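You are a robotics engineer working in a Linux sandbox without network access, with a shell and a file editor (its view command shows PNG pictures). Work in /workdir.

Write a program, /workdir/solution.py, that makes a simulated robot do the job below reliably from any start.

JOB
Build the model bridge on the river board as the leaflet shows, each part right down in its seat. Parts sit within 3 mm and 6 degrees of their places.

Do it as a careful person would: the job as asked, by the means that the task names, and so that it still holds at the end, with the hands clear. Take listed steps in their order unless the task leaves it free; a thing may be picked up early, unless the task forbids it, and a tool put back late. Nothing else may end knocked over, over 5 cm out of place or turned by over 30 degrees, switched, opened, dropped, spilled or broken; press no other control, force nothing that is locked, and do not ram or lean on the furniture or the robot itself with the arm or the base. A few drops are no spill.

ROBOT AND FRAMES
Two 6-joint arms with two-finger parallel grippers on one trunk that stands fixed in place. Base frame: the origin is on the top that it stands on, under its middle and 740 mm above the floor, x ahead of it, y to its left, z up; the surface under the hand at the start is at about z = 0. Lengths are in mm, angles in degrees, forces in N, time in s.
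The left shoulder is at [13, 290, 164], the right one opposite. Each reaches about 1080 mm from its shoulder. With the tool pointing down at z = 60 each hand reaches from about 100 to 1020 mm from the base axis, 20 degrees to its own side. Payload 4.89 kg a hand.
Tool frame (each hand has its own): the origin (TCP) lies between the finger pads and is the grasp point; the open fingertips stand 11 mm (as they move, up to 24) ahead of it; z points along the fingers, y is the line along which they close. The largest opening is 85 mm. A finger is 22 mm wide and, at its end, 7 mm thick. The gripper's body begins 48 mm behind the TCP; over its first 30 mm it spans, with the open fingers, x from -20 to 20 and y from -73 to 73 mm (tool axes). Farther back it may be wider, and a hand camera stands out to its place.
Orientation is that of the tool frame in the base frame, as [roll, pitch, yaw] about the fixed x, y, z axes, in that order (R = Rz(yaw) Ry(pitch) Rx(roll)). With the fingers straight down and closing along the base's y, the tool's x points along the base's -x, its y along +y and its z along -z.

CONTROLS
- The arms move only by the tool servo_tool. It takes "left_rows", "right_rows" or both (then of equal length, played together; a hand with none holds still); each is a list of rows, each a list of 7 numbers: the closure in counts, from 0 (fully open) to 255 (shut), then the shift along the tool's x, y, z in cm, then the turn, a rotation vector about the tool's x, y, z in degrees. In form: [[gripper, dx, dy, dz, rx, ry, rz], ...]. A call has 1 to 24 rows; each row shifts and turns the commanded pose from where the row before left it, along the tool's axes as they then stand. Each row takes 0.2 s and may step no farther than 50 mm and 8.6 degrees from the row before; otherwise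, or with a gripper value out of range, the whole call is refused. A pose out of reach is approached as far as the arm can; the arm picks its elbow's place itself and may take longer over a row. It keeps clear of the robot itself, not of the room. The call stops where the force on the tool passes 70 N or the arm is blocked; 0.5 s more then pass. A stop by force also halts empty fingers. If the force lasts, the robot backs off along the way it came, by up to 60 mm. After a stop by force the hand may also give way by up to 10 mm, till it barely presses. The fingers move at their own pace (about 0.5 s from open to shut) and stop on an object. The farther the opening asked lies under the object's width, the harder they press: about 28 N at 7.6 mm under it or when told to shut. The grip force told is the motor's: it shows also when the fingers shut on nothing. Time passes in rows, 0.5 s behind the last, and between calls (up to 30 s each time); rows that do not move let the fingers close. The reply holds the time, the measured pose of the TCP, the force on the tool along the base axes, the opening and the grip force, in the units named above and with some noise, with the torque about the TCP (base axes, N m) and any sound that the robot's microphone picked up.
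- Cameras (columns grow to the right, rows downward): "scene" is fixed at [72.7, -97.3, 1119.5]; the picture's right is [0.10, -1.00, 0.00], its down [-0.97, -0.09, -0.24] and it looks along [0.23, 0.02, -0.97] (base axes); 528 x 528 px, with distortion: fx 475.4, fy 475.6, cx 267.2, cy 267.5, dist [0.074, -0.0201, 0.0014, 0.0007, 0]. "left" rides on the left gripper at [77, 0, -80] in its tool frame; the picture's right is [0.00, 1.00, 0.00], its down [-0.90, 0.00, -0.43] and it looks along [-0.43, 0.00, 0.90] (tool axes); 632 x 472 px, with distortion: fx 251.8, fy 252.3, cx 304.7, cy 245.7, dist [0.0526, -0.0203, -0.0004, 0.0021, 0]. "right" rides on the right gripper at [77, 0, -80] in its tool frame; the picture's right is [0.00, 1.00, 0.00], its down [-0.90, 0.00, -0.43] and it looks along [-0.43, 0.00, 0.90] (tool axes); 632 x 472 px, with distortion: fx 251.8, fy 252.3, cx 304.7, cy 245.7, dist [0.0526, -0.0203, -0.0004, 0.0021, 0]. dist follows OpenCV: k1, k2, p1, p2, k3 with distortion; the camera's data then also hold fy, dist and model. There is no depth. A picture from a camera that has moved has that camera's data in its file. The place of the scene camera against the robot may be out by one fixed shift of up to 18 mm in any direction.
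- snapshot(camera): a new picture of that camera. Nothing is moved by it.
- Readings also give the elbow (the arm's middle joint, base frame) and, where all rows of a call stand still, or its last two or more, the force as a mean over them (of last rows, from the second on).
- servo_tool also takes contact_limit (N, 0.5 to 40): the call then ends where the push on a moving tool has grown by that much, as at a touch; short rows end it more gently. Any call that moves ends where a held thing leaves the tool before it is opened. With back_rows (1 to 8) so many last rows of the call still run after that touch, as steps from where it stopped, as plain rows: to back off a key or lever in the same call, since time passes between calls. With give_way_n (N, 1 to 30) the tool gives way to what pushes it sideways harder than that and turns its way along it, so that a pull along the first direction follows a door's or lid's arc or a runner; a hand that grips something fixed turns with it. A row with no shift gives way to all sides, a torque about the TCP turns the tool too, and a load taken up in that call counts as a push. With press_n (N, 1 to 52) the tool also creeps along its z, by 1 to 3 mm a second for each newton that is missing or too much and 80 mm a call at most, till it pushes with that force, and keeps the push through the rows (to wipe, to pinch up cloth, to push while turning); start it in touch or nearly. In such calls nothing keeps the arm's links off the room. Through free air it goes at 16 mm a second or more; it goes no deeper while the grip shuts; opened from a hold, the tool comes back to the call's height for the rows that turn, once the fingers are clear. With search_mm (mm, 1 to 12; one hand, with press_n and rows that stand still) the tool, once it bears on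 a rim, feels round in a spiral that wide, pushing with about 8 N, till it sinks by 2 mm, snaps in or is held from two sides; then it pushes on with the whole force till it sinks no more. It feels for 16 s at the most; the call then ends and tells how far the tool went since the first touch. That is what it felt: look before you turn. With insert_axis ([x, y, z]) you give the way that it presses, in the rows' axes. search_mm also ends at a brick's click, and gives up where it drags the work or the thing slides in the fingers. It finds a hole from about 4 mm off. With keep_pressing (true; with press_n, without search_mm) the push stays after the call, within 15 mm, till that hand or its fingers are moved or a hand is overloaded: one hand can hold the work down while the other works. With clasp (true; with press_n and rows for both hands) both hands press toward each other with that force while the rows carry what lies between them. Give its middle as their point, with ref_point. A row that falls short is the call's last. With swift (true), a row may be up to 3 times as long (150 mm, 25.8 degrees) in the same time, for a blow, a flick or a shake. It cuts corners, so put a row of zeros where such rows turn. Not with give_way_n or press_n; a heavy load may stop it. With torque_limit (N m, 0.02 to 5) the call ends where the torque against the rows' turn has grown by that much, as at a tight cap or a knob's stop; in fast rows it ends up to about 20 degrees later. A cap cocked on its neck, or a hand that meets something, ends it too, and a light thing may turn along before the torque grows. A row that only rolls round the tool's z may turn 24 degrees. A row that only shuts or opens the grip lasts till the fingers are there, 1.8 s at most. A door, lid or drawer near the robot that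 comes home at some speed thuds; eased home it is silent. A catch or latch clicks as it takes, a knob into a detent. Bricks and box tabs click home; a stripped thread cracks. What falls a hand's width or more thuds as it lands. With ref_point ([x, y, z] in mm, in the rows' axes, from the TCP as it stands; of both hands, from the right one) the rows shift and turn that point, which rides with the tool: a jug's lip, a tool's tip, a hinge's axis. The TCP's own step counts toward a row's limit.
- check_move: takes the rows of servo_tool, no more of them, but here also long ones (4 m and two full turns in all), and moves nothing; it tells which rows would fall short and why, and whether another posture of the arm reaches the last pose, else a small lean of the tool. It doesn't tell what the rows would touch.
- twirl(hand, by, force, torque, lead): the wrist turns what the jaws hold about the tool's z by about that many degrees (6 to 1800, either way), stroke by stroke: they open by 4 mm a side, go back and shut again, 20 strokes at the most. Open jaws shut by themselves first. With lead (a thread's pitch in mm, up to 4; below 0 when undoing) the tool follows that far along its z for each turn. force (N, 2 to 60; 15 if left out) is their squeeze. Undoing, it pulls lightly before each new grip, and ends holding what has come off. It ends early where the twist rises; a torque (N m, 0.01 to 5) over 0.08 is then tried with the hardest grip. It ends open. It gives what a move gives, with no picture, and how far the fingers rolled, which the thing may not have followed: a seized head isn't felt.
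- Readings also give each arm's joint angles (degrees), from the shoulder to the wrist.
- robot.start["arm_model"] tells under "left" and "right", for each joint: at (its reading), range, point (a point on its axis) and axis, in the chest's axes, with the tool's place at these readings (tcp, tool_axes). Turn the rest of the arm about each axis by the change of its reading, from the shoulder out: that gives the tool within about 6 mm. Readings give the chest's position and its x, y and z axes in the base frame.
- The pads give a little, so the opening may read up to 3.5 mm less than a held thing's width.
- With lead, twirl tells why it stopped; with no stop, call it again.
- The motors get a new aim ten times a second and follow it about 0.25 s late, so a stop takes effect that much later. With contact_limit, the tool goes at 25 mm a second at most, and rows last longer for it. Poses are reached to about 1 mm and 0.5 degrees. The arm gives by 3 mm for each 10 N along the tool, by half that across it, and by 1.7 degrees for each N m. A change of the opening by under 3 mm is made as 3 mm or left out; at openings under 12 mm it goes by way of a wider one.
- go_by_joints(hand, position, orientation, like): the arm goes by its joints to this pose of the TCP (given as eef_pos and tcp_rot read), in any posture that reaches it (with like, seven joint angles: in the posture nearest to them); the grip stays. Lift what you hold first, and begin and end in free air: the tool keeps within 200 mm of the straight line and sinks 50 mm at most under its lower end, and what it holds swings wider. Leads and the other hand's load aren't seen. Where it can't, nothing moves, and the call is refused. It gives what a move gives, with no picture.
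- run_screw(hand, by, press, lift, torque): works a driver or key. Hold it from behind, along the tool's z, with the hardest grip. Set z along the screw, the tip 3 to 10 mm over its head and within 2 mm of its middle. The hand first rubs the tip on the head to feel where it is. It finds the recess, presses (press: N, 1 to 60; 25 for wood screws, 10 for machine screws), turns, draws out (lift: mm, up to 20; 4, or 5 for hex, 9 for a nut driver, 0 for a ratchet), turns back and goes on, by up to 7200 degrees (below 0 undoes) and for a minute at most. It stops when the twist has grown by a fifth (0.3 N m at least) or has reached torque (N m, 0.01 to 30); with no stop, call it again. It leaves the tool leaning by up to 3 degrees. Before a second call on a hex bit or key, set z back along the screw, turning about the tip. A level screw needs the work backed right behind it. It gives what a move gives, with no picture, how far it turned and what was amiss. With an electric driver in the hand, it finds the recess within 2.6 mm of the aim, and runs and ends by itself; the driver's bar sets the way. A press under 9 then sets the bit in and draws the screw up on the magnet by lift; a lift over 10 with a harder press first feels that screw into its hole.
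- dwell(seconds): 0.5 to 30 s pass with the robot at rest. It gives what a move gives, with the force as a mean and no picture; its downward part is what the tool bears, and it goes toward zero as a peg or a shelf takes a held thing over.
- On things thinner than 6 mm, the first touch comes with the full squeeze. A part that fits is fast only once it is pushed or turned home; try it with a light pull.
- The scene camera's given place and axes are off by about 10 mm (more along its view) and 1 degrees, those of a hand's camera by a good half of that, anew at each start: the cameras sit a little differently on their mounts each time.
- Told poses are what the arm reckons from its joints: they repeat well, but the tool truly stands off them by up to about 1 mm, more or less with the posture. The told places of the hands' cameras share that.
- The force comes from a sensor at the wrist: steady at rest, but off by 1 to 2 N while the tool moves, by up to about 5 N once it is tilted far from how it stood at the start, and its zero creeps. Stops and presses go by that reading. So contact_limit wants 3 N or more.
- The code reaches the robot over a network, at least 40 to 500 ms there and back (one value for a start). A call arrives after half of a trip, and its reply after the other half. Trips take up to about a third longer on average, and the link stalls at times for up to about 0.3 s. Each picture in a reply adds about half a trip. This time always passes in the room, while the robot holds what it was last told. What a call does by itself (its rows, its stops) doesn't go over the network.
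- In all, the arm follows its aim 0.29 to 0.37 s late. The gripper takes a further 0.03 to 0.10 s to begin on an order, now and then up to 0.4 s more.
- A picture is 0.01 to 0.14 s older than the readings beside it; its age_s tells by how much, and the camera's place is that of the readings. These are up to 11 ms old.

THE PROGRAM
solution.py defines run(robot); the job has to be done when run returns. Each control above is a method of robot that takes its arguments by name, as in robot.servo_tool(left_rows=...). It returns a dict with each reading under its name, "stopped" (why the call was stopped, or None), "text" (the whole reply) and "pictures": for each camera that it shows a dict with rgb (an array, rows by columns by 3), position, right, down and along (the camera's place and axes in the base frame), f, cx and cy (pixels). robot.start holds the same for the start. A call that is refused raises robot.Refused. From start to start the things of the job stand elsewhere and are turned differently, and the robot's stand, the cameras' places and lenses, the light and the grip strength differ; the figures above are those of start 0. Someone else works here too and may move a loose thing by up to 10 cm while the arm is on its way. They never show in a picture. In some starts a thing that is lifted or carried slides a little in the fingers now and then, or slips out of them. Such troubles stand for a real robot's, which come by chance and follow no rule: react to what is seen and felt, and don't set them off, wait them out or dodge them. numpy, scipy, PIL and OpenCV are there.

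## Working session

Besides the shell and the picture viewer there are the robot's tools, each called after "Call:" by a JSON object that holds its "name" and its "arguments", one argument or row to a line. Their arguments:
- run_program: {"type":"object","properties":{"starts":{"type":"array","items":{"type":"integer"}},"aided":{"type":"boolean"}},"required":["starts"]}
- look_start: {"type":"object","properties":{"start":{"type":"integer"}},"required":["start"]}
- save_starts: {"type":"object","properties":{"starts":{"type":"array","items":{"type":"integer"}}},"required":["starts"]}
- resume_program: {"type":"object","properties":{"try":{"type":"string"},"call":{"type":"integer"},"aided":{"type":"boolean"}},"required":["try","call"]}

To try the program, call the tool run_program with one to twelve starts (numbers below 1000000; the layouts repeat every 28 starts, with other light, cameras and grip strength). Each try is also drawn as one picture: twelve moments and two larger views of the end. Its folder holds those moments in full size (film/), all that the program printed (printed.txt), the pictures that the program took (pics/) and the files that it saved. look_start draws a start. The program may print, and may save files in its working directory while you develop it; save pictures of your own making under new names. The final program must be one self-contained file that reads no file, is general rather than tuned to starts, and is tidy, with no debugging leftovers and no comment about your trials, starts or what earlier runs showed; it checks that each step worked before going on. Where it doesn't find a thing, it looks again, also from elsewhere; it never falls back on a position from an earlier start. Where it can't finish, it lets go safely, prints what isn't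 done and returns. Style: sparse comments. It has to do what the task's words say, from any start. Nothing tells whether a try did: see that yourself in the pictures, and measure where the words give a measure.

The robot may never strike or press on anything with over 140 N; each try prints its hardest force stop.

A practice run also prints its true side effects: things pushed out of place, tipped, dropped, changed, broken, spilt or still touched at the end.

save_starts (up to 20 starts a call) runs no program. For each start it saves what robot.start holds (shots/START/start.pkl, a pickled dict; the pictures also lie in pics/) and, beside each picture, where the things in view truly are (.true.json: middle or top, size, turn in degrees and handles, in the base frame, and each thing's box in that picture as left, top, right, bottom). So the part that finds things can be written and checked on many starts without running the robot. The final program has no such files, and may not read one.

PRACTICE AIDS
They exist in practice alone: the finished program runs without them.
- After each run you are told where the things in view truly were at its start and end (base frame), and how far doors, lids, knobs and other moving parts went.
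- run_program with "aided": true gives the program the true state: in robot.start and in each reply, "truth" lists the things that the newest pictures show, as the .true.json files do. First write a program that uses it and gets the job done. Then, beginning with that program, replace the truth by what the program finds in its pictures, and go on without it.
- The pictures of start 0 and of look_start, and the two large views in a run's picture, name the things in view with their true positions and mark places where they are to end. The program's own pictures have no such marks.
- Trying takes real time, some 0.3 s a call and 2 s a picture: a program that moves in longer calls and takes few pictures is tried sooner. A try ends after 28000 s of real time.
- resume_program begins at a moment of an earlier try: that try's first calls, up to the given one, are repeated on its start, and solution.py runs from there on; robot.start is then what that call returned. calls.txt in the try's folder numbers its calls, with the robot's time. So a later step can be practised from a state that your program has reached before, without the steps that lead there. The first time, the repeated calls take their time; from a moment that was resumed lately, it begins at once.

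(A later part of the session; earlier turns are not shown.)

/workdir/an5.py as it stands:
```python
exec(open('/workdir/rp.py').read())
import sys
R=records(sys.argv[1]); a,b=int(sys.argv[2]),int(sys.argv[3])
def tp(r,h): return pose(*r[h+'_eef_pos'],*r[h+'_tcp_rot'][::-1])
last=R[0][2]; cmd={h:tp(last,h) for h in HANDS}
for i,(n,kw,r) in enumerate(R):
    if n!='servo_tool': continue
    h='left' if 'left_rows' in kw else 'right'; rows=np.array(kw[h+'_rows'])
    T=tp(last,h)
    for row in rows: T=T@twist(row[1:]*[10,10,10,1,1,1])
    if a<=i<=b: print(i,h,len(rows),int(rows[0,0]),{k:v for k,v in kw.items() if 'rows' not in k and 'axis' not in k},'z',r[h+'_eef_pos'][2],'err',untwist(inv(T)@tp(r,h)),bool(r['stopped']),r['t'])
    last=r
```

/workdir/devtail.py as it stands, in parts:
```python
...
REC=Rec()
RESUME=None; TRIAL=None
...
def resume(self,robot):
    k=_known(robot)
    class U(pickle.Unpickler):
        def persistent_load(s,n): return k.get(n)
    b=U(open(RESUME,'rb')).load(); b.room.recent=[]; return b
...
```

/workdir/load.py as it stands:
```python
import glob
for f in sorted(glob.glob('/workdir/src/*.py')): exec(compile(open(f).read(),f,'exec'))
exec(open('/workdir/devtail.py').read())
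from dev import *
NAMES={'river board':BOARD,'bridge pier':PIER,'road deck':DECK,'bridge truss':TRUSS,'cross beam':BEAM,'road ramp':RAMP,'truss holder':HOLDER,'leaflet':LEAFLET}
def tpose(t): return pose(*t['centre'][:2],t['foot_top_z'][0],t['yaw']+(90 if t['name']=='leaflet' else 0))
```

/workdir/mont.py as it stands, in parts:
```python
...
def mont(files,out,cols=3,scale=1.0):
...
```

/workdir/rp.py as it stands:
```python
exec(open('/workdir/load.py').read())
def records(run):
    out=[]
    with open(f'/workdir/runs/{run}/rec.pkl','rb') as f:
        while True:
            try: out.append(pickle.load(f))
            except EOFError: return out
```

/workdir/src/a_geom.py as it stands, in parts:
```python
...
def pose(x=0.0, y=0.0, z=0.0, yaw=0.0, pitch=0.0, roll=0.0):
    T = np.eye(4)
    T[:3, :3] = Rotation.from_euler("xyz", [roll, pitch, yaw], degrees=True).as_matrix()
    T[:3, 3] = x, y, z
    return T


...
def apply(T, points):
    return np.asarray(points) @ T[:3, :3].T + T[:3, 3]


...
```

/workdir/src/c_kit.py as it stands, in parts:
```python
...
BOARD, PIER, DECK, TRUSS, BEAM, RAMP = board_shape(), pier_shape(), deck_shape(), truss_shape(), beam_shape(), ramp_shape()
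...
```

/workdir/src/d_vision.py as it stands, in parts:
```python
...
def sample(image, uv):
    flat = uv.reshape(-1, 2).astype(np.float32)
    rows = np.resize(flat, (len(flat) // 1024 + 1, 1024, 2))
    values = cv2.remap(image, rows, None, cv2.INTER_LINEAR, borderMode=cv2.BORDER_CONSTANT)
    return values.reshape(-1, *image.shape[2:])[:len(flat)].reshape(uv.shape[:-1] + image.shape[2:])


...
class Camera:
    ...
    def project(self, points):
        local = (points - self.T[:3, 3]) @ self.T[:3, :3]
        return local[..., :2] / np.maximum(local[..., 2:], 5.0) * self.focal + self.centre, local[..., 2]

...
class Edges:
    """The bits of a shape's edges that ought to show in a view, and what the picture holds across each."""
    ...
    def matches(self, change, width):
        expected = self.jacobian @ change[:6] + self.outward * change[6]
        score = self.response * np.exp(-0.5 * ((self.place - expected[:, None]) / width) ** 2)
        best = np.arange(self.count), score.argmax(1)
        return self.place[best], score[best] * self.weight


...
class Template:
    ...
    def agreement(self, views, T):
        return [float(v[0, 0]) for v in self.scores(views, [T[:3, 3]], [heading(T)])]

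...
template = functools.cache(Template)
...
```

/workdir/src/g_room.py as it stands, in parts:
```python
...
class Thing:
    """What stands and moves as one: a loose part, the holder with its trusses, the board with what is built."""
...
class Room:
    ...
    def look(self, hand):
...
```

```bash
cd /workdir && cat >> rp.py <<'E'
import time
def trace(*a):
    print(' '.join(f'{x:.2f}' if isinstance(x,(float,np.floating)) else str(np.round(x,1)) if isinstance(x,np.ndarray) else str(x) for x in a))
class Fake:
    Refused=RuntimeError
    def __init__(s,R): s.R=R; s.start=R[0][2]; s.i=0
    def snapshot(s,camera): return s.R[s.i][2]
def state(run,n=None):
    global RESUME
    R=records(run); cks=sorted(int(f.split('_')[-1][:-4]) for f in glob.glob(f'/workdir/runs/{run}/ck_*.pkl'))
    c=max([k for k in cks if n is None or k<=n] or cks[:1]); RESUME=f'/workdir/runs/{run}/ck_{c}.pkl'
    return R,REC.resume(Fake(R))
def viewat(b,i):
    R=b.room.robot.R; assert R[i][0]=='snapshot',[k for k in range(max(0,i-8),min(len(R),i+8)) if R[k][0]=='snapshot']
    b.room.robot.i=i; b.arms.reading=next(r[2] for r in R[i::-1] if r[0] in('servo_tool','start','dwell','go_by_joints'))
    return b.room.look(R[i][1]['camera'])
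def draw(v,fits=(),z=2,crop=False,mask=False,gain=1.25):
    im=np.clip(cv2.cvtColor(v.rgb,cv2.COLOR_RGB2BGR).astype(np.float32)*gain,0,255)
    if mask: im[...,0]+=60*(1-v.free)
    im=cv2.resize(np.clip(im,0,255).astype(np.uint8),None,fx=z,fy=z,interpolation=cv2.INTER_CUBIC); al=[]
    for f in fits:
        e=Edges(v,f.shape,f.T,getattr(f,'others',[]),5,getattr(f,'held',False)); pl,w=e.matches(np.zeros(7),0.7)
        for p,q in zip(e.uv,w/e.weight):
            c=(0,255,0) if q>0.5 else (0,255,255) if q>0.2 else (255,0,255)
            cv2.circle(im,tuple(np.round(((p+0.5)*z-0.5)*8).astype(int)),8,c,-1,cv2.LINE_AA,3)
        al.append(e.uv)
    if crop and sum(map(len,al)):
        al=np.vstack(al)*z; a=np.maximum(al.min(0)-30,0).astype(int); b=(al.max(0)+30).astype(int); im=im[a[1]:b[1],a[0]:b[0]]
    return im
E
python - <<'E'
exec(open('/workdir/rp.py').read())
R,b=state('010_start0',68)
ims=[]
for i in (44,48):
    v=viewat(b,i); print(v.grey,b.room.greys)
    T=pose(445.5,115.7,0,53); uv=v.project(apply(T,[[0,0,20],[0,15,20],[0,-15,20]]))[0]; print(uv,sample(v.chroma,uv),sample(v.rgb,uv),template(BEAM).agreement([v],T))
    ims.append(draw(v,[Thing(BEAM,T)],1.5,mask=True,gain=1))
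mont(ims,'v/a.png',2)
E
```

```text
[0.1  0.15] {'left': array([0.08, 0.12], dtype=float32), 'right': array([0.09, 0.15], dtype=float32)}
[[234.52 213.64]
 [229.11 221.16]
 [239.95 206.06]] [[0.05 0.52]
 [0.05 0.51]
 [0.06 0.55]] [[218 188  98]
 [221 191 102]
 [217 185  95]] [0.10527873039245605, 1.0]
[0.08 0.14] {'left': array([0.08, 0.12], dtype=float32), 'right': array([0.09, 0.15], dtype=float32)}
[[300.79 165.51]
 [291.31 164.33]
 [310.27 166.68]] [[0.06 0.53]
 [0.05 0.52]
 [0.07 0.57]] [[242 209 111]
 [242 209 113]
 [241 206 105]] [0.12064361572265625, 1.0]
```

View /workdir/v/a.png

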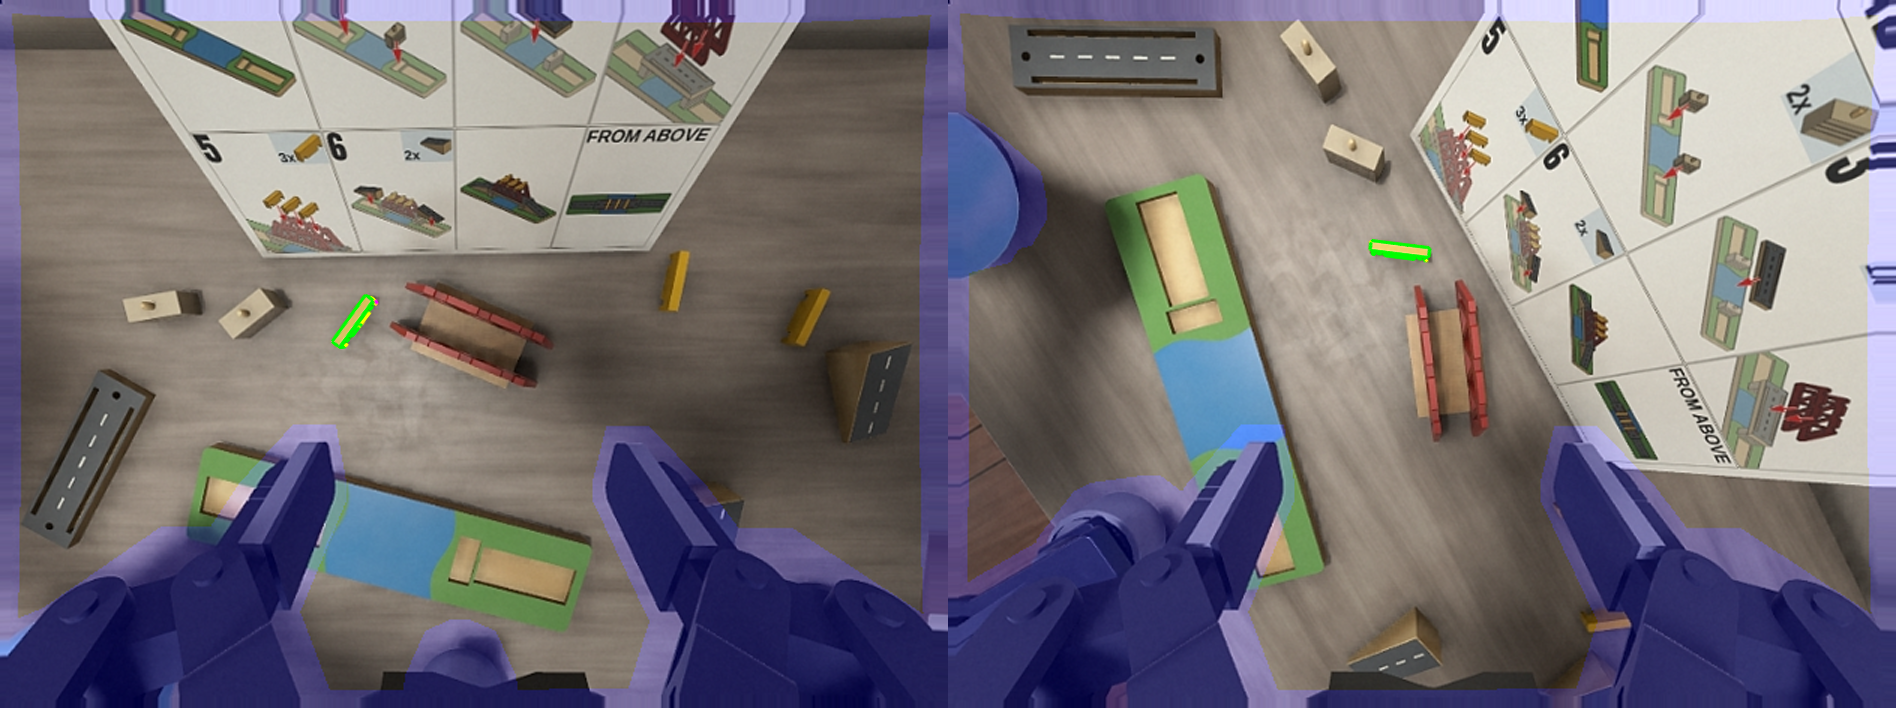

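```bash
cd /workdir && python an5.py 010_start2 83 90; tail -5 runs/008_start2/calls.txt; grep -n "held thing" -A3 runs/008_start2/printed.txt | cut -c1-250; python - <<'E'
exec(open('/workdir/rp.py').read())
R=records('010_start2')
print(R[-1][2]['text'][:330]); print(R[-2][2]['text'][:200]); print(np.array(R[-1][1]['left_rows'])[:8]); print(R[-3][2]['text'][:120])
L=pickle.load(open('runs/008_start2/log.pkl','rb')); print(L[-1][1]['t'],L[-1][1]['left_eef_pos'])
E
```

```text
83 left 1 21 {} z 73.5 err [ 0.43 -0.49 -1.05  0.14 -0.24  0.02] False 154.6
84 left 11 21 {'contact_limit': 8} z 20.8 err [0.34 0.44 0.7  0.   0.   0.  ] False 158.1
85 left 2 255 {} z 20.9 err [ 0.03  0.09 -0.1   0.    0.    0.  ] False 159.6
86 left 3 255 {} z 44.7 err [-0.3  -0.08  0.2   0.    0.    0.  ] False 161.2
88 left 17 255 {} z 142.7 err [-423.3   -46.39  -24.81   -0.33    0.35  -73.42] True 163.3
26 47.4 s servo_tool
27 49.3 s servo_tool
28 49.7 s snapshot
29 50.2 s check_move
30 52.3 s servo_tool
8:the left hand was stopped on its way: stopped in row 7 (left hand): the held thing left the tool; the commanded pose is now the measured one t: 52.3
9-left_eef_pos: [349.1, 234.7, 156.2]
10-left_tcp_rot: [-179.9, -0.3, 34.6]
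11-left_wrist_force: [1.5, -0.1, -0.7]
t: 163.3
left_eef_pos: [374.7, 433.2, 142.7]
left_tcp_rot: [-180.0, 0.4, -26.8]
left_wrist_force: [1.2, -0.4, 0.8]
left_moment: [0.05, 0.17, 0.01]
left_finger_gap: 0.0
left_grip_force: 18.3
left_joint angles: [-27.3, -23.1, 0.0, 138.7, 115.5, 90.4, 126.0]
left_elbow: [-85.1, 337.9, 555.0]
right_eef_pos: [452.3, -489.7, 380.5]
ri
every row is in reach
[[255.     0.     0.    -3.28   0.     0.     0.  ]
 [255.     0.     0.    -3.28   0.     0.     0.  ]
 [255.     0.     0.    -3.28   0.     0.     0.  ]
 [255.     0.28   4.22   0.     0.01  -0.05   7.27]
 [255.     0.81   4.15   0.     0.02  -0.05   7.27]
 [255.     1.33   4.01  -0.     0.02  -0.04   7.27]
 [255.     1.82   3.81  -0.     0.03  -0.04   7.27]
 [255.     2.29   3.55  -0.01   0.03  -0.04   7.27]]
t: 161.2
left_eef_pos: [385.7, 471.2, 44.7]
left_tcp_rot: [-180.0, 0.4, -20.3]
left_wrist_force: [0.7, 0.6, -0.7]
left_m
49.3 [409.1, 338.5, 75.6]
```

```bash
cd /workdir && ls src runs && wc -l src/* && sed -n 1,75p src/e_motion.py
```

```text
runs:
003_start0
004_start0
005_start0
006_start1
007_start0
007_start13
007_start2
007_start24
007_start5
007_start7
008_start0
008_start2
009_start0
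009_start2
010_start0
010_start2

src:
a_geom.py
b_arm.py
c_kit.py
d_vision.py
e_motion.py
f_plan.py
g_room.py
h_job.py
  120 src/a_geom.py
  156 src/b_arm.py
  129 src/c_kit.py
  358 src/d_vision.py
  128 src/e_motion.py
   41 src/f_plan.py
  233 src/g_room.py
  278 src/h_job.py
 1443 total
# ---------------------------------------------------------------- moving

class Setback(Exception):
    """A step did not work out; the caller may look again and try otherwise."""


def rest_poses(hand):
    poses = []
    for angle, span, z in itertools.product((10, -15, 35, -40, 60, 90, 120), (400, 300), (380, 500)):
        a = -SIDE[hand] * angle
        poses.append(tool(*(SHOULDER[hand] + apply(pose(yaw=a), [span, 0, 0]))[:2], z, a))
    return [T for T, slack in zip(poses, Posture(hand, poses).slack()) if slack > 10]


class Arms:
    """Plays paths on the arms and keeps track of the commanded poses."""

    def __init__(self, robot, obstacles):
        self.robot, self.reading, self.obstacles = robot, robot.start, obstacles
        self.aim = {h: self.measured(h) for h in HANDS}
        self.doubt = {h: np.full(6, 0.3) for h in HANDS}
        self.counts = {h: 0 for h in HANDS}
        self.load = {h: np.zeros((0, 3)) for h in HANDS}
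        self.rests = {h: rest_poses(h) for h in HANDS}
        self.rest_postures = {h: Posture(h, self.rests[h]) for h in HANDS}

    def measured(self, hand):
        return pose(*self.reading[hand + "_eef_pos"], *self.reading[hand + "_tcp_rot"][::-1])

    def gap(self, hand):
        return self.reading[hand + "_finger_gap"]

    def force(self, hand):
        return np.array(self.reading.get(hand + "_mean force") or self.reading[hand + "_wrist_force"], float)

    def rows(self, hand, poses):
        steps = [untwist(inv(a) @ b) * [0.1, 0.1, 0.1, 1, 1, 1] for a, b in zip([self.aim[hand]] + poses, poses)]
        return [[self.counts[hand], *map(float, step)] for step in steps]

    def play(self, hand, poses=(), still=0, **options):
        """Runs through the poses; gives the reason of a stop, or None."""
        poses = [T for a, b in itertools.pairwise([self.aim[hand], *poses]) for T in between(a, b, 49, 8.5)]
        poses += [poses[-1] if poses else self.aim[hand]] * still
        for i in range(0, len(poses), 24):
            chunk = poses[i:i + 24]
            self.reading = self.robot.servo_tool(**{hand + "_rows": self.rows(hand, chunk)}, **options)
            stop = self.reading["stopped"]
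            error = untwist(inv(chunk[-1]) @ self.measured(hand))
            if stop or "press_n" in options or np.abs(error).max() > 6:
                self.aim[hand], self.doubt[hand] = self.measured(hand), np.ones(6)
                if stop or "press_n" not in options:
                    return stop or "fell short"
            else:
                self.aim[hand] = chunk[-1]
        if still and not options:
            self.settle_aim(hand)
        return None

    def settle_aim(self, hand):
        """Each resting pose scatters about the commanded one, so their running mean tells where that lies."""
        gain = self.doubt[hand] / (self.doubt[hand] + 1)
        self.aim[hand] = self.aim[hand] @ twist(gain * untwist(inv(self.aim[hand]) @ self.measured(hand)))
        self.doubt[hand] = gain + 0.05

    def line(self, hand, goal, step=30.0, still=0, **options):
        return self.play(hand, between(self.aim[hand], goal, step), still, **options)

    def set_opening(self, hand, gap):
        self.counts[hand] = int(np.clip(round(255 - 3 * gap), 0, 255))

    def reachable(self, hand, poses):
        spaced = [poses[i] for i in np.unique(np.linspace(0, len(poses) - 1, 25).round().astype(int)[1:])]
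        try:
            return "fall short" not in self.robot.check_move(**{hand + "_rows": self.rows(hand, spaced)})["text"]
        except self.robot.Refused:
```

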